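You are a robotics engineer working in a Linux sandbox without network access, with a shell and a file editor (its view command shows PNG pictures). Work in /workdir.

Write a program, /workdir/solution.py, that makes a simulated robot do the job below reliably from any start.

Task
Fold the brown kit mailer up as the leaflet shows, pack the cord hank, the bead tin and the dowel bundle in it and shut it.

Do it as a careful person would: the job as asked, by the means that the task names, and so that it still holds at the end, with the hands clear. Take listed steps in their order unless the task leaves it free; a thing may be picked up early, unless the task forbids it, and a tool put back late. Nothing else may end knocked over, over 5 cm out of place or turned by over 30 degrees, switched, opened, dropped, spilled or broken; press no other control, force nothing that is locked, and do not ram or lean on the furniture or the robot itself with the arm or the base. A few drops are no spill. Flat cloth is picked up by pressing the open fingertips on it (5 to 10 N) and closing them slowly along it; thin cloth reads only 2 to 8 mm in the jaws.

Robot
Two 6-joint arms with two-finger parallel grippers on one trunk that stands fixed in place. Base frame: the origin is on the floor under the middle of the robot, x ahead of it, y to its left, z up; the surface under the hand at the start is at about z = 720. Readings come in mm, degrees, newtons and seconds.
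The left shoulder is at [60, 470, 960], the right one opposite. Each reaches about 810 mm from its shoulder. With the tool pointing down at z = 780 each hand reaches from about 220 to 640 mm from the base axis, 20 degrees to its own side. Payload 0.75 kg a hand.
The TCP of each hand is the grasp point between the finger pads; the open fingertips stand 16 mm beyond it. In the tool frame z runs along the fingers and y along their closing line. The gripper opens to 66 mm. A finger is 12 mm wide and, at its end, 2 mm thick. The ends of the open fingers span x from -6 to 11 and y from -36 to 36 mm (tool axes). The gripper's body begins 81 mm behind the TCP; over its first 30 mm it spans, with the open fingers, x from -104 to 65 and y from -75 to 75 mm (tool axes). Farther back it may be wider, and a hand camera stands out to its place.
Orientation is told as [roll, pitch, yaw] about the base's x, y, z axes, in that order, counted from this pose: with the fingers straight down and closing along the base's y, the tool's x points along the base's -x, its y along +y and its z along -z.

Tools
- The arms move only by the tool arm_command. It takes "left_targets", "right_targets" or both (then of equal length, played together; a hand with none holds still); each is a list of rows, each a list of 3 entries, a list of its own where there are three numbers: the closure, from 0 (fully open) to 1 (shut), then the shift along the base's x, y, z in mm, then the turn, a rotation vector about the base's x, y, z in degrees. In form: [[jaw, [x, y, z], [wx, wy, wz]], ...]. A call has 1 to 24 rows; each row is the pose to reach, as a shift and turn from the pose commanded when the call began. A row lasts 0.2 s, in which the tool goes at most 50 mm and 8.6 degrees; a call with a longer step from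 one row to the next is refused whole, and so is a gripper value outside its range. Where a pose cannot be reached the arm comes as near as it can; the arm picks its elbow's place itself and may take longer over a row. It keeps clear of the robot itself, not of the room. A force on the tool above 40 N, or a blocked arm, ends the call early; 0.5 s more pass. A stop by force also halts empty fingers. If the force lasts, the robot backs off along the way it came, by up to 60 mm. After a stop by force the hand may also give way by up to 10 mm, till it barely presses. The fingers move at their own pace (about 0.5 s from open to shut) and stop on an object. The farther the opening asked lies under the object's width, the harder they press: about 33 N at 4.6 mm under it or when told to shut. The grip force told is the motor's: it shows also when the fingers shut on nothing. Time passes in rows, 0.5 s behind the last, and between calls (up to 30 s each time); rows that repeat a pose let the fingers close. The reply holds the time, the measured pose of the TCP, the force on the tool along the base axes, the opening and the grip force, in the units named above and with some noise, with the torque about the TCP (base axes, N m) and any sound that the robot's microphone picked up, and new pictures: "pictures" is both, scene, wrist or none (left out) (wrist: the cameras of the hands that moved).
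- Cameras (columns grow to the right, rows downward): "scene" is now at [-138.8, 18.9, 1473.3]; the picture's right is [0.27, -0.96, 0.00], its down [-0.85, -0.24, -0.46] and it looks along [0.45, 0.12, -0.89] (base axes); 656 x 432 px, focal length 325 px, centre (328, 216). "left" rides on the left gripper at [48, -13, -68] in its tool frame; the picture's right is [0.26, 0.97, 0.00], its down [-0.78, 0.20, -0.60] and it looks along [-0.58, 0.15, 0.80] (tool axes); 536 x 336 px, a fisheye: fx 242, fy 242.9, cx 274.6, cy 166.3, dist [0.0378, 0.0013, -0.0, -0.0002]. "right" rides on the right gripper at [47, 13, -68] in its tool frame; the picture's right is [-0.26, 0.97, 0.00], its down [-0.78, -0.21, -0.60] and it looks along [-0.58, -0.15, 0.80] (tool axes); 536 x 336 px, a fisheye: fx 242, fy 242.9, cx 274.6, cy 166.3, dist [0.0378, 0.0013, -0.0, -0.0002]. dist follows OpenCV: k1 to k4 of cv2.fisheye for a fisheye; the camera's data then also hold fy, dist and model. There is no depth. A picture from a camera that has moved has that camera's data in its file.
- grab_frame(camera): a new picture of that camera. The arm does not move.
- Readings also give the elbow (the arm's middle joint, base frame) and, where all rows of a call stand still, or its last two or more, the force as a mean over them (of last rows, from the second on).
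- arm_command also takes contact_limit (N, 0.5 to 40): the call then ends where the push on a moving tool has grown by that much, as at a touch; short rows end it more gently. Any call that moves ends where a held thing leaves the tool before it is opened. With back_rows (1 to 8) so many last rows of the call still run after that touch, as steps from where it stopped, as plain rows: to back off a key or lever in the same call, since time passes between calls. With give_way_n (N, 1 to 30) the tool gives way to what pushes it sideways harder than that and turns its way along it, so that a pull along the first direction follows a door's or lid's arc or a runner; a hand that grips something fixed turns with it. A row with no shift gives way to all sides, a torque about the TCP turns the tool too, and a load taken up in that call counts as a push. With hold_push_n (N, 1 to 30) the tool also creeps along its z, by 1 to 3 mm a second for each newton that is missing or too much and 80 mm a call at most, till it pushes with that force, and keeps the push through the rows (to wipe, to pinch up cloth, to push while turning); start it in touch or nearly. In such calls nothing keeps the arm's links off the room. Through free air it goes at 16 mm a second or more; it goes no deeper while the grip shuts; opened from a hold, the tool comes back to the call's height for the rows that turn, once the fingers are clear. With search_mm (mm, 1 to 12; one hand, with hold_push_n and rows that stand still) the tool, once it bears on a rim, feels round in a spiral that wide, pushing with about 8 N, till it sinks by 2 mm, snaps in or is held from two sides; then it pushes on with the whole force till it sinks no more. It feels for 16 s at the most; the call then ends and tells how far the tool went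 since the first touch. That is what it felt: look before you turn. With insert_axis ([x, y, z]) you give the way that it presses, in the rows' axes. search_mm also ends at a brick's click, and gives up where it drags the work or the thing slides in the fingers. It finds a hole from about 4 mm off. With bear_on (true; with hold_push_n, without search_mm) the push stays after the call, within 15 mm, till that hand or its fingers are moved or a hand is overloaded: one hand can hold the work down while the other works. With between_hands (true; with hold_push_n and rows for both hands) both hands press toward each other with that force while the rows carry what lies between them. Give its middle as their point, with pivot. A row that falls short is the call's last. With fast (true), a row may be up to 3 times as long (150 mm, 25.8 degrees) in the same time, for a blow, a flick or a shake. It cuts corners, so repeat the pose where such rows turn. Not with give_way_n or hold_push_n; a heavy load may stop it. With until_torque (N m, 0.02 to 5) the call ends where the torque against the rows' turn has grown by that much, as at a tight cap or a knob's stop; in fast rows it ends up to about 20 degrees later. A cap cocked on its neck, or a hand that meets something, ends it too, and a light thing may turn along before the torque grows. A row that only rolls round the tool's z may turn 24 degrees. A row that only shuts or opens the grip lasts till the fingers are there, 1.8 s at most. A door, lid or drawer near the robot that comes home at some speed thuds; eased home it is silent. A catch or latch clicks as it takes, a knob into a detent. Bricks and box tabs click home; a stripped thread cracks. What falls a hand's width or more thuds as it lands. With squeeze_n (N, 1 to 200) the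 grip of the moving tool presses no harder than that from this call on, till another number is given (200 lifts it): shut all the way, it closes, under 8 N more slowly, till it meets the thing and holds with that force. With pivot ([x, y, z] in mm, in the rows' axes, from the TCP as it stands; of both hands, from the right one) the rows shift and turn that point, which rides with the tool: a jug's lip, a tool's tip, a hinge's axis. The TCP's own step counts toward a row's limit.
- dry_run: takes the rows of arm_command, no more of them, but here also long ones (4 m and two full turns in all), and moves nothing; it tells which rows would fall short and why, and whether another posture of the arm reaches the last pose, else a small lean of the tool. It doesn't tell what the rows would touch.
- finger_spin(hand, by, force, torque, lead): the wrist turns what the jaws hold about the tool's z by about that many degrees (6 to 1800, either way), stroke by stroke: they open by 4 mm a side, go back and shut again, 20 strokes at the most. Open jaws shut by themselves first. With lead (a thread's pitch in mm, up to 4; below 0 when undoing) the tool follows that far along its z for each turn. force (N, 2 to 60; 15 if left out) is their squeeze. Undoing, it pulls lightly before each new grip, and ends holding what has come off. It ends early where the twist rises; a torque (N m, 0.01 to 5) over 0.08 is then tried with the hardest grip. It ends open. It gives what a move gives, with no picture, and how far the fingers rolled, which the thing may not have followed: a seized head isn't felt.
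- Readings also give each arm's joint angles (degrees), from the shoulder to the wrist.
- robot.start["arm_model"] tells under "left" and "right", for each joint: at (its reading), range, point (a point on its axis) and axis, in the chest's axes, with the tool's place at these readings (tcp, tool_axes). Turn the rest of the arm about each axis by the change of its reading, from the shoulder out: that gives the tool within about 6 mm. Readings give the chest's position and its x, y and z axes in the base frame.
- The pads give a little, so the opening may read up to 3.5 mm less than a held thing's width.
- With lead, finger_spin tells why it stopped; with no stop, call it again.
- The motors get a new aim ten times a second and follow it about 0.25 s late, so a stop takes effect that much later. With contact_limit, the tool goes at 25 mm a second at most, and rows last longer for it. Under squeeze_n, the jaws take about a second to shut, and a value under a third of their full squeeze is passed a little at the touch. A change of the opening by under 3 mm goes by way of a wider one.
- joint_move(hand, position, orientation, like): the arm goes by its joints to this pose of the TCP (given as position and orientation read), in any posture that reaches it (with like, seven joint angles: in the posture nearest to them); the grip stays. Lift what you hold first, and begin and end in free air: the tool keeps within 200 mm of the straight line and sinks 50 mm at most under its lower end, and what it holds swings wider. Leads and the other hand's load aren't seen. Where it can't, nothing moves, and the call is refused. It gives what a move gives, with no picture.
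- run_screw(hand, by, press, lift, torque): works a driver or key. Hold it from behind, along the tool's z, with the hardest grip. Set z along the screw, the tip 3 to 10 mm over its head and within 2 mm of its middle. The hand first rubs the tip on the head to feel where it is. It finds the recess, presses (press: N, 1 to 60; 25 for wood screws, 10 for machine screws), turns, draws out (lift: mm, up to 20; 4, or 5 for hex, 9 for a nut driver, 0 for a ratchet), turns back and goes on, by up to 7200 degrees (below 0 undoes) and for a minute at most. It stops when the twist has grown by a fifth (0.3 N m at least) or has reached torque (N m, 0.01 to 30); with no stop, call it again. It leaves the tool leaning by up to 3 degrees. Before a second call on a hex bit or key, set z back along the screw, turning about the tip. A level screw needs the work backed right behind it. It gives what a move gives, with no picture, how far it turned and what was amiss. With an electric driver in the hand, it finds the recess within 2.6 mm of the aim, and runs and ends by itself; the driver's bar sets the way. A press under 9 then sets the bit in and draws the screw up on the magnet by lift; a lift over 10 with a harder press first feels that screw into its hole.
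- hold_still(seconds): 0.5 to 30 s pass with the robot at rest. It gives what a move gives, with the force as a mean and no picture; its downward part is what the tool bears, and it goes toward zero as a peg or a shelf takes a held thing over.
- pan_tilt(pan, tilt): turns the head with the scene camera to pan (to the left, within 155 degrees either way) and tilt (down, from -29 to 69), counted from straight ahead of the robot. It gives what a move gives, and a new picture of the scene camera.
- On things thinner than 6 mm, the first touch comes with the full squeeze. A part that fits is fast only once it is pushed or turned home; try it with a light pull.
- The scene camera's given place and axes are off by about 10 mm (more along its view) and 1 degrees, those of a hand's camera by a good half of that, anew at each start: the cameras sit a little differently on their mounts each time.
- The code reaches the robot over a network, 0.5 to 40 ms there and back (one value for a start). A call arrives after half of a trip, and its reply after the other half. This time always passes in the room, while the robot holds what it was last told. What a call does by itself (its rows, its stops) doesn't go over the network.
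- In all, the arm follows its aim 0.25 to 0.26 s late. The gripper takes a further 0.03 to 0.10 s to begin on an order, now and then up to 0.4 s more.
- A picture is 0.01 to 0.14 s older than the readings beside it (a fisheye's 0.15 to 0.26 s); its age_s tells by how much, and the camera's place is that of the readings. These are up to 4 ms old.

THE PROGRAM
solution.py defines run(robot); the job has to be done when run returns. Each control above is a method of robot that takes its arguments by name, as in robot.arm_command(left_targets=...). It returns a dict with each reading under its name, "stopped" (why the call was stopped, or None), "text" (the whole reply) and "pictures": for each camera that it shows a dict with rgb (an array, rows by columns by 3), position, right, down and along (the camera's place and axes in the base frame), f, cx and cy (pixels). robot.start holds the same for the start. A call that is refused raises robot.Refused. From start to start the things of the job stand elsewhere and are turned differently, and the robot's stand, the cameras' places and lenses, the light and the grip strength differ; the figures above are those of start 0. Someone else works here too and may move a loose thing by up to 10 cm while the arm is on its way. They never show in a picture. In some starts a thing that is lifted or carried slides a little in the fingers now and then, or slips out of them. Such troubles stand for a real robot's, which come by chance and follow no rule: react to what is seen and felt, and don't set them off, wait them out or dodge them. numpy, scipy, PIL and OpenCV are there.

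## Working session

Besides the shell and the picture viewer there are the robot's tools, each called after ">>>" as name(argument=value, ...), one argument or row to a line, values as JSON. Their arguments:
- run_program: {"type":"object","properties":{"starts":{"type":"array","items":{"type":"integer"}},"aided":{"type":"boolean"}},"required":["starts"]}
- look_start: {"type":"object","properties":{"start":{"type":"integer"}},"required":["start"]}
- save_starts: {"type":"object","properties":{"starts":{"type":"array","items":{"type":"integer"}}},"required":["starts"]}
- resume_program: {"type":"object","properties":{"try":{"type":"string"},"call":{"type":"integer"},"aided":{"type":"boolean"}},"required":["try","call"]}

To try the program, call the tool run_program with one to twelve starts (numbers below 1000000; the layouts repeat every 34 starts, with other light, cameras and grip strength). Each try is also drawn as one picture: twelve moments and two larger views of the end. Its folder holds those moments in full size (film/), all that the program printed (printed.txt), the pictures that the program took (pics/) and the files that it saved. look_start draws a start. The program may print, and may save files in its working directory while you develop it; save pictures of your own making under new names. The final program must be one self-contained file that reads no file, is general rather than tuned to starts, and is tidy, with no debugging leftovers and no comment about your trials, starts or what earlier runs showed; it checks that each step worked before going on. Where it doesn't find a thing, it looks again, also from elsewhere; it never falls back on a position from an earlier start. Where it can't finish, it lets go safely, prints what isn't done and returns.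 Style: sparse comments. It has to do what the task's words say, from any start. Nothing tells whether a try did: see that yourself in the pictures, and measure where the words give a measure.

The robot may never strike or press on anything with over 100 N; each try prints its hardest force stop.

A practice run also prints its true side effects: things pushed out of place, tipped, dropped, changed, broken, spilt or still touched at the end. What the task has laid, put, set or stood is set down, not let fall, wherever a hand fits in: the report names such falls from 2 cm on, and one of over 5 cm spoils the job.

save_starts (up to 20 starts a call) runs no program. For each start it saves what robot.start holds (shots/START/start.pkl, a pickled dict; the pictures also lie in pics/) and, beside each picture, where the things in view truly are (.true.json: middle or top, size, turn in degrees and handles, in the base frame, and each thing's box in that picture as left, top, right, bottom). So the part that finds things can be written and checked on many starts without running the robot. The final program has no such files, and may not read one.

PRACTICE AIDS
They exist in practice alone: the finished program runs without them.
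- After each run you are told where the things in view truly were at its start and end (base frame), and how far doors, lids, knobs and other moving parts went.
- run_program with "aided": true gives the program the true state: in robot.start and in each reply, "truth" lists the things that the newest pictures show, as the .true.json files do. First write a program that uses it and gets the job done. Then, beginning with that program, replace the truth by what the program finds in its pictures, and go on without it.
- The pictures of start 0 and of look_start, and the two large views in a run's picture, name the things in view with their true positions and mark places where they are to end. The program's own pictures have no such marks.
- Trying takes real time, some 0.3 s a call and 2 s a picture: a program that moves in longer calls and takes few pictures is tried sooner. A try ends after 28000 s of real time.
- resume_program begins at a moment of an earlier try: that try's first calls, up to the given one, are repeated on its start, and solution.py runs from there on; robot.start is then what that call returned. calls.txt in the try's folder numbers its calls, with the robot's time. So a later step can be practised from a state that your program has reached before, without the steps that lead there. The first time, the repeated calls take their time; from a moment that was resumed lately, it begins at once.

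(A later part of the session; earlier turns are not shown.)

```bash
cd /workdir; cat src/b_view.py src/c_blank.py src/c_panels.py
```

```text
# ---------------------------------------------------------------- pictures

def sample(image, px):
    px = np.asarray(px, np.float32)
    return cv2.remap(image, px[..., 0], px[..., 1], cv2.INTER_LINEAR, borderMode=cv2.BORDER_REPLICATE)


class View:
    def __init__(self, picture, arm=None):
        self.data, self.arm = picture, arm
        self.rgb = cv2.GaussianBlur(np.asarray(picture['rgb'], np.float32), (0, 0), .6)
        self.red = np.ascontiguousarray(self.rgb[..., 0])
        self.brown = self.rgb @ np.float32([1, -.75, -.25])
        self.p, self.R = camera_pose(picture)
        if arm:
            self.seat, self.gap = arm.seat, arm.gap
            R = self.R @ arm.seat[1].T
            self.q = inverse(arm.name, self.p - R @ arm.seat[0], R)
            self.replaced()

    def replaced(self):
        self.p, self.R = self.placed(self.arm.offset, self.arm.mount)
        return self

    def seated(self, mount):
        return self.seat[0] + mount[3:], turn(mount[:3]) @ self.seat[1]

    def placed(self, offset, mount):
        p, R = forward(self.arm.name, self.q + offset)
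        seat_p, seat_R = self.seated(mount)
        return p + R @ seat_p, R @ seat_R

    def project(self, points, pose=None):
        p, R = pose or (self.p, self.R)
        X, c = (points - p) @ R, self.data
        if 'dist' in c:
            r = np.maximum(np.hypot(X[..., 0], X[..., 1]), 1e-9)
            t, k = np.arctan2(r, X[..., 2]), c['dist']
            t2 = t * t
            scale = t * (1 + t2 * (k[0] + t2 * (k[1] + t2 * (k[2] + t2 * k[3])))) / r
        else:
            scale = 1 / np.maximum(X[..., 2], 1e-6)
        return np.stack([c['f'] * scale * X[..., 0] + c['cx'], c.get('fy', c['f']) * scale * X[..., 1] + c['cy']], -1)

    def inside(self, px, border=4):
        h, w = self.red.shape
        ok = (px[..., 0] > border) & (px[..., 0] < w - 1 - border) & (px[..., 1] > border) & (px[..., 1] < h - 1 - border)
        if 'dist' in self.data:
            ok &= np.hypot(px[..., 0] - self.data['cx'], px[..., 1] - self.data['cy']) < 262
        return ok

    def plan(self, xs, ys, z):
        """The picture laid flat on a level plane, and where it shows that plane."""
        X, Y = np.meshgrid(xs, ys, indexing='ij')
        px = self.project(np.stack([X, Y, np.full_like(X, z)], -1))
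        return sample(self.rgb, px), self.inside(px)

    def across(self, points, along, outward, pose=None):
        """Pixels of edge points and their outward normals in the picture."""
        px = self.project(points, pose)
        t = self.project(points + .5 * along, pose) - px
        n = unit(np.stack([t[:, 1], -t[:, 0]], 1) + 1e-12)
        return px, n * np.sign(((self.project(points + .5 * outward, pose) - px) * n).sum(1))[:, None]


def steps(image, px, n, reach):
    """How much the picture falls outward, every half pixel within reach."""
    s = np.arange(-reach - 1, reach + 1.01, .5)
    line = sample(image, px[:, None] + s[None, :, None] * n[:, None])
    return s[2:-2], line[:, :-4] - line[:, 4:], line[:, :-4]


def peaks(s, score):
    k, i = np.clip(score.argmax(1), 1, len(s) - 2), np.arange(len(score))
    a, b, c = score[i, k - 1], score[i, k], score[i, k + 1]
    return s[k] + .5 * np.clip(.5 * (a - c) / np.minimum(a - 2 * b + c, -1e-6), -1, 1), (i, k)


def card_map(rgb, seen):
    """1 on card, -1 on the table, 0 where it is neither."""
    tint = (rgb @ np.float32([1, -.75, -.25])) / (rgb.mean(-1) + 12)
    bright = rgb[..., 0] > .4 * np.percentile(rgb[..., 0][seen & (tint > .05)], 75) if (seen & (tint > .05)).any() else seen
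    return np.float32(((tint > .05) & (tint < .5) & bright) * 1. - ((tint < -.03) & (rgb[..., 1] > .95 * rgb[..., 2]))) * seen


# ---------------------------------------------------------------- the flat blank
# Box frame: origin under the base's middle, x toward the lid, y to the left.

RIM = [(269, 0), (269, 58), (266, 69), (259, 76), (250, 79), (217.5, 79), (217.5, 83.5), (211, 83.5), (192, 132),
       (159, 132), (135, 116), (122, 105), (116, 94), None, (109, 92), (108, 114), (93, 139), (61, 139), None,
       (55, 141), (55, 151), (51, 151), (48, 213), (40, 213), None, (15, 213), (0, 213), (-15, 213), None, (-40, 213),
       (-48, 213), (-51, 151), (-55, 151), (-55, 141), None, (-61, 139), (-93, 139), (-108, 114), (-109, 92),
       (-111, 88), (-111, 20)]
SLOTS = [(39, 85), (17, 85), (17, 89), (39, 89), None, (-17, 85), (-39, 85), (-39, 89), (-17, 89)]
OUTLINE = np.array([p for p in RIM if p] + [(p[0], -p[1]) for p in RIM[::-1] if p], float)


def rim_points(line, spacing=5.):
    points, normals = [], []
    for a, b in zip(line, line[1:]):
        if a and b and np.hypot(b[0] - a[0], b[1] - a[1]) > 6:
            a, b = vec(*a), vec(*b)
            t, n = unit(b - a), max(1, int(np.linalg.norm(b - a) / spacing))
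            for f in (np.arange(n) + .5) / n:
                p = a + 1.5 * t + (b - a - 3 * t) * f
                points += [(p[0], p[1], CARD), (p[0], -p[1], CARD)]
                normals += [(t[1], -t[0], 0), (t[1], t[0], 0)]
    return np.array(points), np.array(normals)


BLANK = rim_points(RIM + [None] + SLOTS)


class Frame:
    def __init__(self, x, y, yaw):
        self.x, self.y, self.yaw = x, y, yaw
        self.origin, self.R = vec(x, y, TABLE), rz(yaw)

    def __call__(self, *p):
        return self.origin + np.asarray(p[0] if len(p) == 1 else p, float) @ self.R.T

    def local(self, p):
        return (p - self.origin) @ self.R

    def values(self):
        return vec(self.x, self.y, self.yaw)


def search_blank(view, near, reach, yaws, scales=(1.,), cell=4.):
    """The place where the blank's shape best covers what looks like card."""
    span = int(300 / cell)
    grid = np.arange(-span - int(reach / cell), span + int(reach / cell) + 1) * cell
    seen = card_map(*view.plan(near[0] + grid, near[1] + grid, TABLE + CARD))
    best = (-np.inf,)
    for yaw in yaws:
        for scale in scales:
            shape = np.zeros((2 * span + 1,) * 2, np.uint8)
            corners = (OUTLINE @ rz(yaw)[:2, :2].T * scale / cell + span)[:, ::-1]
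            cv2.fillPoly(shape, [np.int32(corners * 16)], 1, shift=4)
            band = cv2.dilate(shape, np.ones((13, 13))) - cv2.erode(shape, np.ones((13, 13)))
            weight = np.float32(band * (2. * shape - 1) + .25 * shape)
            score = cv2.matchTemplate(seen, weight, cv2.TM_CCORR) / np.abs(weight).sum()
            i, j = np.unravel_index(score.argmax(), score.shape)
            if score[i, j] > best[0]:
                best = score[i, j], Frame(near[0] + grid[i + span], near[1] + grid[j + span], yaw), scale
    return best


def blank_edges(view, frame, pose, reach):
    """Points of the blank's rim, the pixels where they are found and the normals there."""
    points, out = frame(BLANK[0]), BLANK[1] @ frame.R.T
    points[:, 2] -= CARD / 2 * (((pose[0] - points) * out).sum(1) > 0)
    px, n = view.across(points, np.cross(out, UP), out, pose)
    s, tint, _ = steps(view.brown, px, n, reach)
    _, fall, level = steps(view.red, px, n, reach)
    off, at = peaks(s, tint if reach > 3 else np.where(tint > 2, fall, 0))
    ok = view.inside(px) & (tint[at] > 5) & (level[at] - fall[at] > .3 * level[at])
    return frame.local(points[ok]), (px + off[:, None] * n)[ok], n[ok]


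def edge_misses(view, frame, pose, edges):
    return ((view.project(frame(edges[0]), pose) - edges[1]) * edges[2]).sum(1)


def fit_camera(view, frame, pose, reaches=(18, 12, 8, 5, 3, 3)):
    """Moves the camera till the blank fits its picture; gives the pose and the edges that fit."""
    def moved(x):
        return pose[0] + x[3:], turn(x[:3]) @ pose[1]
    x = np.zeros(6)
    for reach in reaches:
        edges = blank_edges(view, frame, moved(x), reach)
        x = least_squares(lambda x: np.r_[edge_misses(view, frame, moved(x), edges) * 6 / reach, x[:3] / 4, x[3:] / 15],
                          x, loss='cauchy', max_nfev=12).x
    good = np.abs(edge_misses(view, frame, moved(x), edges)) < 1.2
    return moved(x), tuple(e[good] for e in edges), good.mean() if len(good) else 0.


def match_blank(view, frame):
    """Where a hand's camera stands in the box frame, or None."""
    _, found, scale = search_blank(view, frame.origin, 88, frame.yaw + np.arange(-12, 13, 3), (.9, .95, 1, 1.05, 1.1))
    back = frame.R @ found.R.T
    guess = frame.origin + back @ (view.p - found.origin) / scale, back @ view.R
    fits = [fit_camera(view, frame, pose) for pose in (guess, (view.p, view.R))]
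    (p, R), edges, share = max(fits, key=lambda f: len(f[1][0]))
    return (frame.local(p), frame.R.T @ R) if len(edges[0]) > 70 and share > .65 else None


# ---------------------------------------------------------------- calibration

def finger_edges(gap):
    """Outline of the fingertips in the tool frame: points, directions, outward directions."""
    lines = [((7.3, -.4, 15.6), (-.2, -.4, 15.6), (0, 0, 1), 5), ((-1.9, -.2, 13.6), (-13.4, 2.7, -20), (-1, 0, 0), 10),
             ((8.7, 1.8, 13.6), (14.3, 10.2, -10), (1, 0, 0), 10)]
    rows = []
    for s in (1, -1):
        for a, b, out, count in lines:
            a, b = (vec(p[0], s * (gap / 2 + p[1]), p[2]) for p in (a, b))
            rows += [(a + (b - a) * f, unit(b - a), out) for f in np.linspace(0, 1, count)]
    return tuple(np.array(column, float) for column in zip(*rows))


def match_fingers(views):
    """The fingertips' edges in pictures taken with the same opening."""
    view = views[0]
    image = np.mean([np.log(v.rgb.mean(-1) + 8) for v in views], 0)
    points, along, out = finger_edges(view.gap)
    p, R = view.seat
    px, n = view.across(points, along, out, view.seat)
    grid = np.arange(-15, 15.1, 1.25)
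    shifts = np.stack(np.meshgrid(grid, grid, grid), -1).reshape(-1, 3)
    px = view.project(points[None] - shifts[:, None], view.seat)
    x = shifts[np.minimum(sample(image, px + 2.5 * n) - sample(image, px - 2.5 * n), .7).sum(1).argmax()]
    for reach in (5, 3, 3):
        px, n = view.across(points, along, out, (p + x, R))
        s, fall, _ = steps(np.exp(image), px, n, reach)
        off, at = peaks(s, -fall)
        ok = fall[at] < -8
        edges = points[ok], (px + off[:, None] * n)[ok], n[ok]
        x = least_squares(lambda x: ((view.project(edges[0], (p + x, R)) - edges[1]) * edges[2]).sum(1), x, loss='cauchy').x
    return view, edges, x


def solve_calibration(hands, frame, matches, fingers, touches=()):
    """Joint offsets, camera mounts and the blank's place, from all pictures and touches at once."""
    spread = np.r_[np.tile(np.r_[1.5, 1, 1, 3, 2, 3, [.7] * 3, [6] * 3], 2), 30, 30, 5]
    start = np.r_[np.zeros(24), frame.values()]
    part = {'left': slice(0, 12), 'right': slice(12, 24)}
    marks = np.array([(x, y, z) for x in (-40, 40) for y in (-40, 40) for z in (0, 120)], float)

    def misses(x):
        box, out = Frame(*x[24:]), []
        for view, (p, R) in matches:
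            mine = x[part[view.arm.name]]
            told_p, told_R = view.placed(mine[:6], mine[6:])
            out.append((box.local(told_p + marks @ told_R.T) - p - marks @ R.T).ravel())
        return np.array(out)

    def residual(x):
        out = [misses(x).ravel() / 1.7, (x - start) / spread]
        for view, edges, _ in fingers:
            pose = view.seated(x[part[view.arm.name]][6:])
            out.append(((view.project(edges[0], pose) - edges[1]) * edges[2]).sum(1) / 1.5)
        for hand, q in touches:
            p, R = forward(hand, q + x[part[hand]][:6])
            out.append(np.repeat((p + R @ TIP)[2] - TABLE - CARD + .5, 10) / 1.5)
        return np.concatenate(out)

    x = start.copy()
    for view, _, shift in fingers:
        x[part[view.arm.name]][9:] = shift
    x = least_squares(residual, x, x_scale=spread, loss='soft_l1').x
    for h in SIDE:
        hands[h].offset, hands[h].mount = x[part[h]][:6], x[part[h]][6:]
    return Frame(*x[24:]), np.sqrt((misses(x) ** 2).mean(1))


# ---------------------------------------------------------------- the hinged panels

def mirrored(half):
    return half + [(x, -y) for x, y in half[::-1]]


def panel_table():
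    """name -> parent, a point of the crease, its axis and the outline, all as on the flat blank."""
    table = {
        'base': (None, (0, 0), (1, 0), mirrored([(-54, 93), (54, 93)])),
        'front': ('base', (-54, 0), (0, 1), mirrored([(-54, 90), (-111, 90)])),
        'back': ('base', (54, 0), (0, -1), mirrored([(54, 90), (112, 90)])),
        'lid': ('back', (112, 0), (0, -1), mirrored([(112, 82), (216.7, 82)])),
        'tuck': ('lid', (216.7, 0), (0, -1), mirrored([(216.7, 79), (250, 79), (259, 76), (266, 69), (269, 58)]))}
    for hand, s in SIDE.items():
        for name, parent, y, outline in (
                ('front ear', 'front', 90, [(-57, 90), (-61, 139), (-93, 139), (-108, 114), (-109, 90)]),
                ('back ear', 'back', 90, [(57, 90), (61, 139), (93, 139), (108, 114), (109, 90)]),
                ('outer', 'base', 93.2, [(-55, 93.2), (-55, 151.2), (55, 151.2), (55, 93.2)]),
                ('top', hand + ' outer', 151.2, [(-51, 151.2), (-51, 158.1), (51, 158.1), (51, 151.2)]),
                ('inner', hand + ' top', 158.1, [(-51, 158.1), (-48, 213), (48, 213), (51, 158.1)]),
                ('wing', 'lid', 82, [(114, 82), (116, 94), (122, 105), (135, 116), (159, 132), (192, 132), (211, 82)])):
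            table[hand + ' ' + name] = (parent, (0, s * y), (s, 0), [(x, s * y) for x, y in outline])
    return {name: (parent, vec(*at, CARD / 2), vec(*axis, 0), np.c_[outline, np.full(len(outline), CARD / 2)])
            for name, (parent, at, axis, outline) in table.items()}


PANELS = panel_table()


def folded(angles):
    """name -> shift and turn that take a panel from the flat blank to its place."""
    places = {None: (np.zeros(3), np.eye(3))}
    for name, (parent, at, axis, _) in PANELS.items():
        p, R = places[parent]
        bend = turn(axis * angles.get(name, 0.))
        places[name] = p + R @ (at - bend @ at), R @ bend
    del places[None]
    return places


# ---------------------------------------------------------------- room for the hands

def block(low, high, spacing=9.):
    """Points that fill the space between two sections (z, x from, x to, y from, y to)."""
    points = []
    for z, x0, x1, y0, y1 in np.linspace(low, high, int(abs(high[0] - low[0]) / spacing) + 2):
        xs, ys = (np.linspace(a, b, int(abs(b - a) / spacing) + 2) for a, b in ((x0, x1), (y0, y1)))
        points += [(x, y, z) for x in xs for y in ys]
    return np.array(points)


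SIZES = {'bead tin': (44, 44, 20), 'cord hank': (84, 41, 20), 'dowel bundle': (110, 25, 17)}
FINGER = [(15.6, -1.2, 8.3, -.4, 1.1), (-30, -17, 19, 3.6, 17.3), (-55, -24, 31, 4, 26), (-81, -24, 25, 4, 28)]
FINGER_POINTS = np.vstack([block(a, b) for a, b in zip(FINGER, FINGER[1:])])
BODY_POINTS = np.vstack([block((-81, -30, 22, -75, 75), (-111, -30, 22, -75, 75), 12),
                         block((-95, -104, 0, -26, 26), (-142, -104, 0, -26, 26), 12),
                         block((-64, 40, 66, -30, 30), (-95, 20, 66, -30, 30), 12),
                         block((-111, -36, 36, -36, 36), (-235, -36, 36, -36, 36), 20)])


def hand_points(way, load=None):
    """load: the size of a thing between the fingers."""
    finger = FINGER_POINTS + (0, (load[1] if load else way.jaw) / 2, 0)
    points = [finger, finger * (1, -1, 1), BODY_POINTS]
    if load:
        section = -load[0] / 2, load[0] / 2, -load[1] / 2, load[1] / 2
        points.append(TIP + block((-16, *section), (5, *section)))
    return way.p + (np.vstack(points) - TIP) @ way.R.T


def card_points(box, angles):
    points = []
    for name, (p, R) in folded(angles).items():
        (x0, y0, z), (x1, y1, _) = PANELS[name][3].min(0), PANELS[name][3].max(0)
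        points.append(p + np.unique(block((z, x0, x1, y0, y1), (z, x0, x1, y0, y1), 7), axis=0) @ R.T)
    return box(np.vstack(points))
```

```bash
cd /workdir; cat src/d_bench.py
```

```text
# ---------------------------------------------------------------- getting about

OUT = vec(0, 1, 0)
DECK, TRUNK = (168., 880.), 132.  # the robot itself: front edge and top of its deck, front of its trunk


def attitude(side, lean=0., pitch=0., roll=0.):
    """Tool axes in the box frame. lean: fingers toward the box's middle; pitch: fingers toward the lid."""
    return rx(-side * lean) @ ry(-pitch) @ rz(-side * roll) @ DOWN


def shifted(way, by, jaw=None):
    return Way(way.p + by, way.R, way.jaw if jaw is None else jaw)


class Bench:
    """The two hands, what is known of the mailer and the things, and ways to move among them."""

    def __init__(self, robot):
        self.robot, self.hands = robot, Hands(robot)
        self.box, self.angles, self.places = None, dict.fromkeys(PANELS, 0.), {}
        self.far, self.scene_pose, self.pin = 600., None, None

    def pose(self, hand, at, lean=0., pitch=0., roll=0., jaw=0., push=(0, 0, 0), finger=None):
        """A waypoint from box coordinates whose y counts toward that hand's side.
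        finger: a direction; the fingertip that lies that way goes to the place, not the point between them."""
        flip = vec(1, SIDE[hand], 1)
        at, R = flip * at, attitude(SIDE[hand], lean, pitch, roll)
        if finger is not None:
            at = at - R[:, 1] * np.sign(R[:, 1] @ (flip * finger)) * jaw / 2
        return Way(self.box(at), self.box.R @ R, jaw, self.box.R @ (flip * push))

    def tip(self, hand, finger=None):
        """Where the hand is, in the terms of pose."""
        arm, flip = self.hands[hand], vec(1, SIDE[hand], 1)
        p, R = arm.pose()
        if finger is not None:
            p = p + R[:, 1] * np.sign(R[:, 1] @ self.box.R @ (flip * finger)) * arm.jaw / 2
        return self.box.local(p) * flip

    def station(self, hand):
        return self.pose(hand, (-75, 143, 177), 35, 0, 30, 66)

    def obstacles(self, hand, *others):
        ways = [self.hands[OTHER[hand]].here(), *others]
        return cKDTree(np.vstack([card_points(self.box, self.angles)] + [hand_points(w) for w in ways]))

    def room(self, ways, obstacles, floor=0., load=None):
        """How near the hand comes to the obstacles, the robot, the floor and what stands behind the work."""
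        points = np.vstack([hand_points(w, load) for w in ways])
        x, z = points[:, 0], points[:, 2]
        robot = np.minimum(np.hypot(np.maximum(x - DECK[0], 0), np.maximum(z - DECK[1], 0)), x - TRUNK) - 8
        return min(obstacles.query(points, distance_upper_bound=30)[0].min(), robot.min(), 30,
                   z.min() - TABLE - floor, (self.far + 15 + .7 * (z - TABLE) - x).min())

    def route(self, hand, goal, others):
        arm = self.hands[hand]
        if arm.margin(goal.p, goal.R) < 0:
            raise Trouble("a place is out of the %s hand's reach" % hand)
        here, obstacles = arm.here(), self.obstacles(hand, *others)
        load = SIZES.get(self.hands.carrying) if arm.jaw < 1 else None

        def room(ways):
            return self.room(ways, obstacles, 15, load)

        def raised(way, by):
            return shifted(way, by * unit(UP - way.R[:, 2]), way.jaw)

        aside = Way(*self.pose(hand, (-30, 250, 170), 15)[:2], goal.jaw)
        wanted, best = min(16, room([here]) - 1, room([goal]) - 1), (-np.inf, None)
        for vias in ([], [raised(here, 50)], [raised(goal, 50)], [raised(here, 70), raised(goal, 70)],
                     [raised(here, 50), aside._replace(R=here.R), aside._replace(R=goal.R), raised(goal, 50)],
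                     [raised(here, 70), aside, raised(goal, 70)]):
            if all(arm.margin(w.p, w.R) > 1 for w in vias):
                path = arm.sweep(vias + [goal])
                best = max(best, (room(path), path), key=lambda option: option[0])
                if best[0] >= wanted:
                    break
        return best[1]

    def travel(self, goals, **options):
        paths = {h: self.route(h, w, [v for k, v in goals.items() if k != h]) for h, w in goals.items()}
        n = max(map(len, paths.values()))
        self.hands.move({h: p + p[-1:] * (n - len(p)) for h, p in paths.items()}, step=48, swing=8.4, free=.3, **options)

    def hold(self, hand, at, lean, pitch=0., roll=0., force=15., high=32., also=None):
        """Pins the card to the table with the shut fingertips. also: where the other hand goes meanwhile."""
        def over(z, push=0.):
            return self.pose(hand, (*at, z), lean, pitch, roll, push=(0, 0, -push))
        self.travel({hand: over(high), **({OTHER[hand]: also} if also else {})})
        self.hands.go(hand, over(10), free=.6)
        self.hands.go(hand, over(3), over(3, force), step=4)
        self.pin = hand, self.hands[hand].pose()[0]

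    def press_card(self, goal):
        """Sets both hands on the card, at spots that they can still reach with the mailer at the goal."""
        hands, spots = self.hands, {}
        choices = [(0, 165), (30, 135)] + ([(85, 112), (170, 105)] if self.angles['back'] < 10 else [])
        for h in SIDE:
            def ease(spot):
                ways = [Way(box(spot[0], spot[1] * SIDE[h], 3), box.R @ DOWN, 0) for box in (self.box, goal)]
                return min(min(hands[h].margin(w.p, w.R), (w.p[0] - 255) / 2, 8) for w in ways) + spot[1] / 100
            spots[h] = max(choices, key=ease)

        def over(h, z, force=0.):
            return self.pose(h, (*spots[h], z), push=-force * UP)

        self.travel({h: over(h, 45) for h in SIDE})
        hands.move({h: [over(h, 14)] for h in SIDE}, free=.6)
        hands.move({h: [over(h, 4), over(h, 4, 4)] for h in SIDE}, step=4)
        for _ in range(2):
            hands.move({h: [over(h, self.tip(h)[2], 7)] for h in SIDE})

    def leave_card(self):
        ends = {h: Way(*self.hands[h].pose(), 0) for h in SIDE}
        self.hands.move({h: [w._replace(push=-7 * UP), w, shifted(w, 30 * UP)] for h, w in ends.items()}, step=12)

    def follow(self):
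        """The pinning fingertips stick to the card, so they tell how far it has slid."""
        hand, was = self.pin
        self.pin = hand, self.hands[hand].pose()[0]
        self.box = Frame(*(self.box.origin + self.pin[1] - was)[:2], self.box.yaw)

    def unpin(self, by=(0, 20, 30)):
        (hand, _), self.pin = self.pin, None
        self.lift(hand, by)

    def lift(self, hand, by, jaw=None):
        way = shifted(self.hands[hand].here(), 0)
        self.hands.go(hand, way, shifted(way, self.box.R @ (vec(1, SIDE[hand], 1) * by), jaw), step=20)

    def withdraw(self):
        """Lets go of everything and draws the hands back along their fingers, the pinning hand last."""
        order = sorted(SIDE, key=lambda hand: bool(self.pin) and self.pin[0] == hand)
        self.hands.carrying = self.pin = None
        for hand in order:
            arm = self.hands[hand]
            way = Way(*arm.pose(), min(66, arm.gap + 22) if arm.gap > 1.5 else 0)
            for back in (70 * unit(.4 * UP - way.R[:, 2]), 50 * UP + 20 * self.box.R[:, 0], 20 * UP):
                try:
                    self.hands.go(hand, way, way, shifted(way, back), step=20, squeeze_n=33)
                    break
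                except Trouble:
                    way = Way(*arm.pose(), way.jaw)

    # ------------------------------------------------------------ looking

    def look_down(self):
        view = self.hands.look('scene')
        view.p, view.R = self.scene_pose
        return view

    def views(self, goals):
        self.travel(goals, rest=1, pictures='wrist')
        return [View(self.hands.reply['pictures'][h], self.hands[h]) for h in goals]

    def observe(self, *changed, hands=SIDE):
        """Finds the mailer anew, and the angles of the panels that may have changed."""
        views = self.views({h: self.station(h) for h in hands}) + [self.look_down()]
        self.box, self.angles = self.fit(views, changed)

    def find_blank(self):
        self.hands.move({h: [Way(vec(330, 330 * SIDE[h], 950), DOWN, 66)] for h in SIDE}, free=.6)
        for pan, tilt in ((0, 58), (15, 64), (-15, 52), (0, 68)):
            view = View(self.hands.take(self.robot.pan_tilt(pan=pan, tilt=tilt))['pictures']['scene'])
            score, self.box, _ = search_blank(view, (330, 0), 280, np.arange(-60, 61, 3))
            if score > .4:
                return view
        raise Trouble('the flat mailer is not to be seen')

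    def calibrate(self):
        """The blank serves as the pattern for setting both arms and all cameras in one frame."""
        scene, views, matches = self.find_blank(), {h: [] for h in SIDE}, []
        for at, *angles in (((0, 130, 150), 30, -10, 0), ((-10, 125, 90), 50, 0, 0), ((40, 130, 120), 15, 0, 90),
                            ((100, 120, 130), 20, 10, 120), ((10, 170, 70), 25, 20, 70), ((-20, 110, 110), 10, -15, 30),
                            ((-30, 143, 177), 35, 0, 30)):
            goals = {}
            for h in SIDE:
                for out in range(0, 200, 15):
                    tip, R = self.pose(h, at, *angles)[:2]
                    way = Way(tip + out * unit(vec(-.3, SIDE[h], 0)), R, 66)
                    way.p[0] += max(0, DECK[0] + 15 - hand_points(way)[:, 0].min())
                    if self.hands[h].margin(way.p, R) > 6:
                        goals[h] = way
                        break
            try:
                seen = self.views(goals) if goals else ()
            except Trouble:
                continue
            for view in seen:
                views[view.arm.name].append(view)
                matches.append((view, match_blank(view, self.box)))
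        matches = [m for m in matches if m[1]]
        if min(sum(view.arm.name == h for view, _ in matches) for h in SIDE) < 3:
            raise Trouble("the hands' cameras do not make out the blank")
        seen, fingers = self.box, [match_fingers(views[h]) for h in SIDE]
        self.box, misses = solve_calibration(self.hands, seen, matches, fingers)
        if np.sort(misses)[-2] > 4:
            raise Trouble('the pictures of the blank do not agree')
        self.press_card(self.box)
        touches = [(h, self.hands[h].q) for h in SIDE]
        self.leave_card()
        self.box = solve_calibration(self.hands, seen, matches, fingers, touches)[0]
        back = self.box.R @ seen.R.T
        self.scene_pose = fit_camera(scene, self.box, (self.box.origin + back @ (scene.p - seen.origin), back @ scene.R), (5, 3, 3))[0]
        self.far = max(580, self.box(np.c_[OUTLINE, OUTLINE[:, 0] * 0])[:, 0].max())
        return [view.replaced() for h in SIDE for view in views[h]]
```

```bash
cd /workdir; cat src/e_fold.py
```

```text
# ---------------------------------------------------------------- folding
# A crease keeps a little over half of the angle that it was bent to, so flaps are bent well past square.

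class Folder(Bench):
    def drag(self, goal):
        """Slides the mailer over the table with both hands pressed on it. Leaning fingers would jam."""
        hands, start = self.hands, self.box
        self.press_card(goal)
        at, aim = {h: self.tip(h) for h in SIDE}, goal.values()
        marks = np.array([start.local(hands[h].pose()[0]) for h in SIDE])
        for _ in range(3):
            self.box = Frame(*aim)
            try:
                hands.move({h: [self.pose(h, at[h], push=-7 * UP)] for h in SIDE}, step=8, swing=3)
            finally:
                now = np.array([hands[h].pose()[0] for h in SIDE])
                yaw = atan2(*(now[0] - now[1])[1::-1]) - atan2(*(marks[0] - marks[1])[1::-1])
                self.box = Frame(*(now.mean(0) - rz(yaw) @ marks.mean(0))[:2], yaw)
            miss = goal.values() - self.box.values()
            if np.abs(miss * (1, 1, 2)).max() < 5:
                break
            aim = aim + .8 * miss
        self.leave_card()

    def carry(self, goal):
        """Slides the box by its front wall."""
        hand = 'left' if self.box.y > 0 else 'right'
        self.grip_front(hand)
        way, swing = self.hands[hand].here(), goal.R @ self.box.R.T
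        self.hands.go(hand, Way(goal(self.box.local(way.p)), swing @ way.R), step=12, swing=3)
        self.box = goal
        self.leave_front(hand)

    def pry_start(self, hand, x, rim):
        return self.pose(hand, (x, rim + 10, 42), 6, jaw=56, finger=OUT)

    def pry(self, hand, x, crease, length, top, force):
        """Catches the rim of a flap that lies flat and lifts it, pressing toward its crease."""
        def finger(r, z, push=(0, 0, 0)):
            return self.pose(hand, (x, crease + r, z), 6, jaw=56, push=push, finger=OUT)

        def where():
            return self.tip(hand, OUT) - (0, crease, 0)

        def arc(a, lift, down=0.):
            # The arm is stiffest along itself, so the push leans that way.
            out, up = OUT * cos(a) + UP * sin(a), UP * cos(a) - OUT * sin(a)
            return finger(radius * cos(a), ground + radius * sin(a), lift * up - force * (out - (.3, 0, 0)) - down * UP)

        self.hands.reach(hand, self.pry_start(hand, x, crease + length), finger(length + 10, 9))
        self.hands.go(hand, finger(length + 10, 0), finger(length + 10, 0, -5 * UP), step=4)
        radius, ground = length - 1, where()[2]
        if ground > 5:
            raise Trouble('the %s fingertip did not get down to the table' % hand)
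        for _ in range(2):
            self.hands.go(hand, arc(0, 0, 3.5), step=3)
            x, radius, ground = where()
        if abs(radius - length) > 7:
            raise Trouble("the %s hand missed a flap's rim" % hand)
        angle, lift, first = 0., 2., [arc(0, 0)]
        for _ in range(12):
            by = min(18, top + 3 - angle)
            self.hands.go(hand, *first, *[arc(angle + by * f / 3, lift) for f in (1, 2, 3)], step=30)
            _, r, z = where() - ground * UP
            if np.hypot(r, z) < radius - 5 - angle / 4:
                raise Trouble('a flap slid off the %s fingertip' % hand)
            angle, lift, first = atan2(z, r), np.clip(lift + .08 * (angle + by - atan2(z, r)) - .4, 0, 5), []
            if angle > top - 4:
                break
        self.lift(hand, (0, 14, 8))

    def pinch(self, hand, panel, at, angles, toward, jaw=0., push=(0, 0, 0), back=0., way_up=-1):
        """The fingertips on either face of a panel, at a point of the flat blank, pointing nearest to toward."""
        flip = vec(1, SIDE[hand], 1)
        p, R = folded(angles)[panel]
        y, z = R[:, 2] * SIDE[hand] * way_up, flip * toward
        z = unit(z - (z @ y) * y)
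        return Way(self.box(p + R @ (flip * (*at, CARD / 2)) - back * z), self.box.R @ np.c_[np.cross(y, z), y, z],
                   jaw, self.box.R @ (flip * push))

    def behind_lid(self, hand, b, y=75., gap=3., radius=102.):
        lean, normal = np.interp(b, (30, 90), (57, 45)), vec(sin(b), 0, -cos(b))
        return self.pose(hand, vec(54 + radius * cos(b), y, radius * sin(b)) + gap * normal, lean, 0,
                         atan2(sin(b), cos(b) * sin(lean)) - 180, 60, finger=normal + 1e-3 * OUT)

    def lift_lid(self):
        """Gets a finger under a wing and brings lid and back wall half up."""
        hand, other, go = 'right', 'left', self.hands.go

        def beside(y, z):
            return self.pose(hand, (174, y, z), 57, 0, -180, 60, finger=OUT)

        if self.angles['right wing'] < 10 and self.angles['back'] < 5:
            self.hold(other, (165, 40), 35, force=16, also=self.pry_start(hand, 174, 132))
            self.pry(hand, 174, 82, 50, 36, 9.5)
            self.angles['right wing'] = 18
            self.unpin((0, 10, 30))
        self.hold(other, (-5, 20), 25, 5, -90, 17, also=beside(152, 45))
        self.hands.reach(hand, beside(148, 16), beside(143, 6))
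        go(hand, beside(128, 3), beside(114, 3), step=5)
        go(hand, *[self.behind_lid(hand, b, np.interp(b, (2, 18), (110, 75)), 0, np.interp(b, (10, 45), (120, 105)))
                   for b in (5, 10, 18, 30, 45, 60, 70, 80)], step=12)
        self.hands.wait(2)
        go(hand, *[self.behind_lid(hand, b) for b in (60, 45, 35)], self.behind_lid(hand, 35, 165, 10), step=20)
        self.angles.update(back=34, lid=8)
        self.unpin((0, 15, 28))

    def raise_back(self):
        hand, other, start, go = 'right', 'left', self.angles['back'], self.hands.go
        wing = self.angles['right wing']

        def pinched(bend, jaw=0., back=0.):
            return self.pinch(hand, 'right wing', (168, 104), dict(self.angles, **{'right wing': bend}), (0, -.85, -.5), jaw, back=back, way_up=1)

        self.hold(other, (-5, 155), 35, 0, -180, 20, also=self.behind_lid(hand, start, 175, 20))
        go(hand, self.behind_lid(hand, start, gap=20), free=.4)
        go(hand, *[self.behind_lid(hand, b) for b in (*np.arange(start, 145, 15), 154)], step=15)
        self.hands.wait(8)
        go(hand, *[self.behind_lid(hand, b) for b in (140, 125, 110, 95, 82)], self.behind_lid(hand, 82, gap=10), step=25)
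        self.angles['back'] = 83
        self.follow()
        if wing > 10:
            # Left bent, the wing would stand in the side wall's way.
            go(hand, pinched(wing, 50), free=.4)
            go(hand, pinched(wing), pinched(wing), pinched(-wing), rest=5, squeeze_n=33)
            go(hand, pinched(0), pinched(0, 40), pinched(0, 40), pinched(0, 40, 70))
            self.angles['right wing'] = 3
        else:
            go(hand, self.behind_lid(hand, 82, 170, 10))
        self.unpin()

    def lift_front(self):
        """Gets a finger under a front ear and brings the front wall half up by it."""
        hand, other, go = 'right', 'left', self.hands.go
        ear = hand + ' front ear'

        def pinched(b, jaw=0., back=0., force=0., bend=None):
            angles = {'front': b, ear: np.interp(b, (10, 80), (42, 30)) if bend is None else bend}
            return self.pinch(hand, ear, (-88, 112), angles, (0, -.65, -.75), jaw, force * vec(sin(b), 0, cos(b)), back)

        def beside(y, z, lean=56., jaw=56.):
            return self.pose(hand, (-88, y, z), lean, 0, 0, jaw, finger=OUT)

        flat = self.angles[ear] < 10 and self.angles['front'] < 8
        self.hold(other, (-22, 20), 40, 5, -180, 17, also=self.pry_start(hand, -77, 139) if flat else beside(160, 45))
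        if flat:
            self.pry(hand, -77, 90, 49, 45, 7)
            self.follow()
        self.hands.reach(hand, beside(155, 35), beside(152, 10), beside(146, 4))
        go(hand, beside(120, 4), beside(118, 5, 48, 30), pinched(0, 30), pinched(0), step=8, rest=3, squeeze_n=25)
        if self.hands[hand].gap < 1:
            raise Trouble('the fingers missed the front ear')
        go(hand, *[pinched(b, force=4 * min(1, b / 15)) for b in (8, 15, 22, 35, 50, 65, 80, 95)], step=10)
        self.hands.wait(3)
        go(hand, pinched(70), pinched(45, bend=20), pinched(45, 30, bend=20), pinched(45, 30, 45, bend=20), step=20)
        self.angles.update({'front': 38, ear: 20})
        self.unpin((0, 15, 28))

    def raise_front(self):
        hand, other, start = 'right', 'left', self.angles['front']

        def pushed(b, force=4., gap=3.):
            at = vec(-54 - 46 * cos(b) - gap * sin(b), -40, CARD / 2 + 46 * sin(b) - gap * cos(b))
            return self.pose(hand, at, 22, np.interp(b, (70, 130), (4, 14)), -90, push=force * vec(sin(b), 0, cos(b)))

        entry = self.pose(hand, (-54 - 57 * cos(start) - 16, -40, max(10, 38 * sin(start) - 8)), 22, 4, -90)
        self.hold(other, (12, 120), 40, 5, -180, 18, also=shifted(entry, 50 * UP))
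        self.hands.reach(hand, entry)
        self.hands.go(hand, *map(pushed, (*np.arange(start + 12, 140, 15), 149)), step=12)
        self.hands.wait(8)
        self.hands.go(hand, *[pushed(b, 0) for b in (135, 120, 105, 90, 75)], step=25)
        self.angles['front'] = 84
        self.lift(hand, (-5, 0, 45))
        self.unpin()

    def pin_base(self, hand, also):
        self.hold(hand, (0, 38), 15, 10, 180, 18, 90, also)

    def turn_ears(self, hand, walls):
        """The finger pushes low and far out; higher up it would bend the wall and jam the ear on the table."""
        for wall in walls:
            (s, pitch), name = (1, 12) if wall == 'back' else (-1, 0), '%s %s ear' % (hand, wall)

            def pushed(e, force=1.5):
                r, z = np.interp(e, (30, 110), (41, 38)), np.interp(e, (0, 72, 135), (15, 22, 13))
                at = s * (54 - r * sin(e) + 3 * cos(e)), 90 + r * cos(e) + 3 * sin(e), z
                return self.pose(hand, at, 50, pitch, -180, push=force * vec(-s * cos(e), -sin(e), min(0, 2 * cos(e))))

            def beside(x, y, z):
                return self.pose(hand, (s * x, y, z), 50, pitch, -180)

            if wall == walls[0]:
                self.pin_base(OTHER[hand], beside(82, 175, 40))
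            start = min(self.angles[name], 0)
            self.hands.reach(hand, beside(82, 175, 40), pushed(start - 30, 0))
            self.hands.go(hand, *map(pushed, (start, 18, 36, 54, 72)), step=12)
            if np.linalg.norm(self.hands[hand].miss()) > 16:
                raise Trouble('the %s is stuck' % name)
            self.hands.go(hand, *map(pushed, (90, 108, 122, 134)), step=15)
            self.hands.wait(3)
            self.hands.go(hand, *[pushed(e, 0) for e in (115, 90, 65)], beside(15, 170, 45), step=25)
            self.angles[name] = 84
            self.follow()
        self.unpin((0, 10, 85))

    def pry_side(self, hand):
        self.pin_base(OTHER[hand], self.pry_start(hand, 0, 213))
        self.pry(hand, 0, 155, 58, 62, 9.5)
        self.angles[hand + ' inner'] = 20
        self.unpin((0, 10, 85))

    def crease_side(self, hand):
        """Gets a finger under the side wall's rim, stands the wall up and bends its inner half over."""
        go = self.hands.go

        def beside(y, z):
            return self.pose(hand, (0, y, z), 57, jaw=60, finger=OUT)

        def under(outer, bend, force=2.):
            a = outer + bend
            at = 93.2 + 58 * cos(outer) + 46 * cos(a) + 2 * sin(a), CARD / 2 + 58 * sin(outer) + 46 * sin(a) - 2 * cos(a)
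            return self.pose(hand, (0, *at), 57, jaw=60, push=force * vec(0, -sin(a), cos(a)), finger=OUT)

        self.pin_base(OTHER[hand], beside(232, 45))
        self.hands.reach(hand, beside(228, 14), beside(222, 5))
        go(hand, beside(205, 4), beside(194, 5), step=8, squeeze_n=35)
        go(hand, *[under(*a) for a in ((0, 20), (15, 22), (30, 24), (45, 27), (60, 32))], step=12)
        self.follow()
        go(hand, *[under(*a) for a in ((72, 40), (80, 55), (84, 75), (86, 92), (86, 108))], step=10)
        self.hands.wait(2)
        go(hand, *[under(*a, 0) for a in ((80, 85), (65, 65), (45, 45), (30, 35))], step=20)
        self.angles.update({hand + ' outer': 48, hand + ' top': 10, hand + ' inner': 48})
        self.unpin((0, 10, 85))

    def roll_over(self, hand):
        """One hand holds the wall upright and bears on its ridge, the other rolls the inner wall down."""
        other, go = OTHER[hand], self.hands.go

        def astride(y, z, jaw, inward=0., down=0.):
            return self.pose(hand, (0, y, z), 58, 0, 0, jaw, (0, -inward, -down), OUT)

        def upright(b):
            return astride(93.2 + 46 * cos(b) + 1.4 * sin(b), 1.4 + 46 * sin(b), 60, 2.5 * sin(b), -2.5 * cos(b))

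        def sweep(a, force=0., gap=2.5):
            at = -8, -(86.5 - 40 * cos(a) - gap * sin(a)), 62 - 40 * sin(a) + gap * cos(a)
            return self.pose(other, at, 45, 8, 180, push=force * vec(0, -sin(a), -cos(a)))

        self.pin_base(other, astride(180, 50, 60))
        self.hands.reach(hand, astride(165, 34, 60), astride(140, 26, 60))
        go(hand, *map(upright, (50, 65, 80, 89)), step=10, squeeze_n=35)
        self.follow()
        go(hand, astride(94.6, 50, 30, 2), astride(94.6, 48, 21, 2), astride(94.6, 46, 20, 2, 6), astride(94.6, 45, 20, 2, 11), step=4)
        self.follow()
        self.unpin((0, 0, 50))
        self.hands.heard = ''
        go(other, sweep(-10, 0, 45), sweep(-10, 0, 22), free=.5)
        go(other, *[sweep(a, 3) for a in (-10, 10, 30, 50, 65, 78)], sweep(88, 5), step=8)
        for down in (17, 22, 26):
            if 'click' not in self.hands.heard:
                go(hand, astride(94.6, 44, 20, 1, down), step=4, rest=2)
        self.angles.update({hand + ' outer': 90, hand + ' top': 82, hand + ' inner': 98})
        go(other, sweep(88), sweep(88, 0, 25), shifted(sweep(88, 0, 50), 75 * UP))
        go(hand, astride(96, 48, 20), astride(100, 52, 40), astride(135, 75, 40))

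    def roll_side(self, hand):
        outer, bend = self.angles[hand + ' outer'], self.angles[hand + ' top'] + self.angles[hand + ' inner']
        (self.roll_over if outer > 25 and bend > 42 else self.crease_side if outer + bend > 12 else self.pry_side)(hand)

    def seat_side(self, hand):
        def above(z, down=0.):
            return self.pose(hand, (0, 87, z), 8, 22, push=(0, 0, -down))
        self.travel({hand: above(95)})
        self.hands.reach(hand, above(72))
        self.hands.go(hand, above(63, 8), above(63, 15), above(63, 21), step=3, rest=4)
        self.hands.go(hand, above(62), above(90))

    def grip_front(self, hand):
        def astride(y, z, jaw):
            return self.pose(hand, (-54 - z * cos(self.angles['front']), y, z), 28, 4, -90, jaw)
        self.travel({hand: astride(10, 100, 30)})
        self.hands.reach(hand, astride(-10, 72, 30))
        self.hands.reach(hand, astride(-25, 39, 30))
        self.hands.go(hand, astride(-25, 39, 0), rest=3, squeeze_n=33)
        if not 1 < self.hands[hand].gap < 7:
            raise Trouble('the fingers missed the front wall')

    def steady(self, hand):
        """Holds the box down by its front wall, and looks where that has put it."""
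        self.grip_front(hand)
        self.hands.go(hand, self.hands[hand].here()._replace(push=-15 * UP))
        self.observe(hands=[OTHER[hand]])

    def leave_front(self, hand):
        way = shifted(self.hands[hand].here(), 0)
        self.hands.go(hand, way, way._replace(jaw=26), rest=2)
        self.hands.go(hand, shifted(way, -65 * way.R[:, 2], 26))

    def fold_tuck(self, hand):
        def pinched(t, jaw=0., back=0.):
            angles = dict(self.angles, tuck=t)
            toward = -cos(21) * OUT - sin(21) * folded(angles)['tuck'][1][:, 0]
            return self.pinch(hand, 'tuck', (247, 62), angles, toward, jaw, back=back, way_up=1)

        start = self.angles['tuck']
        self.travel({hand: pinched(start, 44, 90)})
        self.hands.reach(hand, pinched(start, 44, 30))
        self.hands.reach(hand, pinched(start, 44))
        self.hands.go(hand, pinched(start), rest=3, squeeze_n=33)
        if not 1 < self.hands[hand].gap < 7:
            raise Trouble('the fingers missed the tuck flap')
        self.hands.go(hand, *map(pinched, (*np.arange(start + 15, 130, 15), 138)))
        self.hands.wait(2)
        self.hands.go(hand, *map(pinched, (120, 105, 90, 78)), pinched(78, 30), rest=2)
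        self.hands.go(hand, pinched(78, 30, 70))
        self.angles['tuck'] = 74

    def fold_wing(self, hand, top):
        name, flip = hand + ' wing', vec(1, SIDE[hand], 1)

        def pushed(e, force=2., reach=39., gap=2.):
            p, R = folded(dict(self.angles, **{name: e}))[name]
            at = flip * (p + R @ (flip * (164, 82 + reach, -gap)))
            at[0] -= force * cos(e) * (11 if e < 90 else 3)
            return self.pose(hand, at, 65, 0, 180, push=force * R[:, 2] * flip)

        start = self.angles[name] * (self.angles[name] > 45)
        self.travel({hand: pushed(0, 0, 120, 25) if not start else pushed(start, 0, 39, 70)})
        self.hands.reach(hand, pushed(start, 0, 39, 22))
        self.hands.go(hand, *[pushed(e) for e in (0, 20, 45, 65, 90, 110, 125, 138, top) if e >= start], step=15)
        self.hands.wait(3)
        self.hands.go(hand, *[pushed(e, 0) for e in (125, 100, 75)], pushed(75, 0, 38, 60), step=25)
        self.angles[name] = 93

    def shut(self, hand):
        """Takes lid and tuck flap between the fingers like a roof, steers the flap behind the front wall, presses."""
        flip, go = vec(1, SIDE[hand], 1), self.hands.go

        def roof(slope, tuck, back=90., wider=0.):
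            half = (180 - tuck) / 2
            ridge = vec(54 + 58 * cos(back) - 104.7 * cos(slope), 55, CARD / 2 + 58 * sin(back) + 104.7 * sin(slope))
            middle = vec(cos(slope + half), 0, -sin(slope + half))
            y, z = -SIDE[hand] * vec(sin(slope + half), 0, cos(slope + half)), flip * (cos(60) * middle - sin(60) * OUT)
            return Way(self.box(flip * (ridge + 30 * cos(half) * middle)), self.box.R @ np.c_[np.cross(y, z), y, z],
                       60 * sin(half) + 3.5 + wider)

        def pressed(slope, roll, jaw, force=0.):
            R = roof(55 - roll, 110).R
            p = self.box(flip * (54 - 74 * cos(slope) + 1.4 * sin(slope), 55, 60 + 74 * sin(slope) + 1.4 * cos(slope)))
            return Way(p - R[:, 1] * np.sign(R[:, 1] @ self.box.R[:, 0]) * jaw / 2, R, jaw, -force * UP)

        slope = 180 - self.angles['back'] - self.angles['lid']
        way = roof(slope, min(75, self.angles['tuck']), self.angles['back'], 14)
        self.travel({hand: shifted(way, -90 * way.R[:, 2])})
        self.hands.reach(hand, shifted(way, -35 * way.R[:, 2]))
        go(hand, way)
        for to, tuck in ((slope - 7, 105), (70, 108), (55, 108), (42, 110), (32, 110), (20, 110)):
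            if to < slope:
                go(hand, roof(to, tuck), step=10)
        go(hand, pressed(19, 25, 50, 1), pressed(16, 10, 64, 2), step=8)
        go(hand, pressed(8, 0, 64, 3), pressed(0, 0, 64, 5), step=8)
        go(hand, pressed(0, 0, 64, 12), rest=8)
        self.angles.update(lid=90, tuck=89, back=90)
        go(hand, pressed(0, 0, 64), pressed(25, 0, 64), step=10)
```

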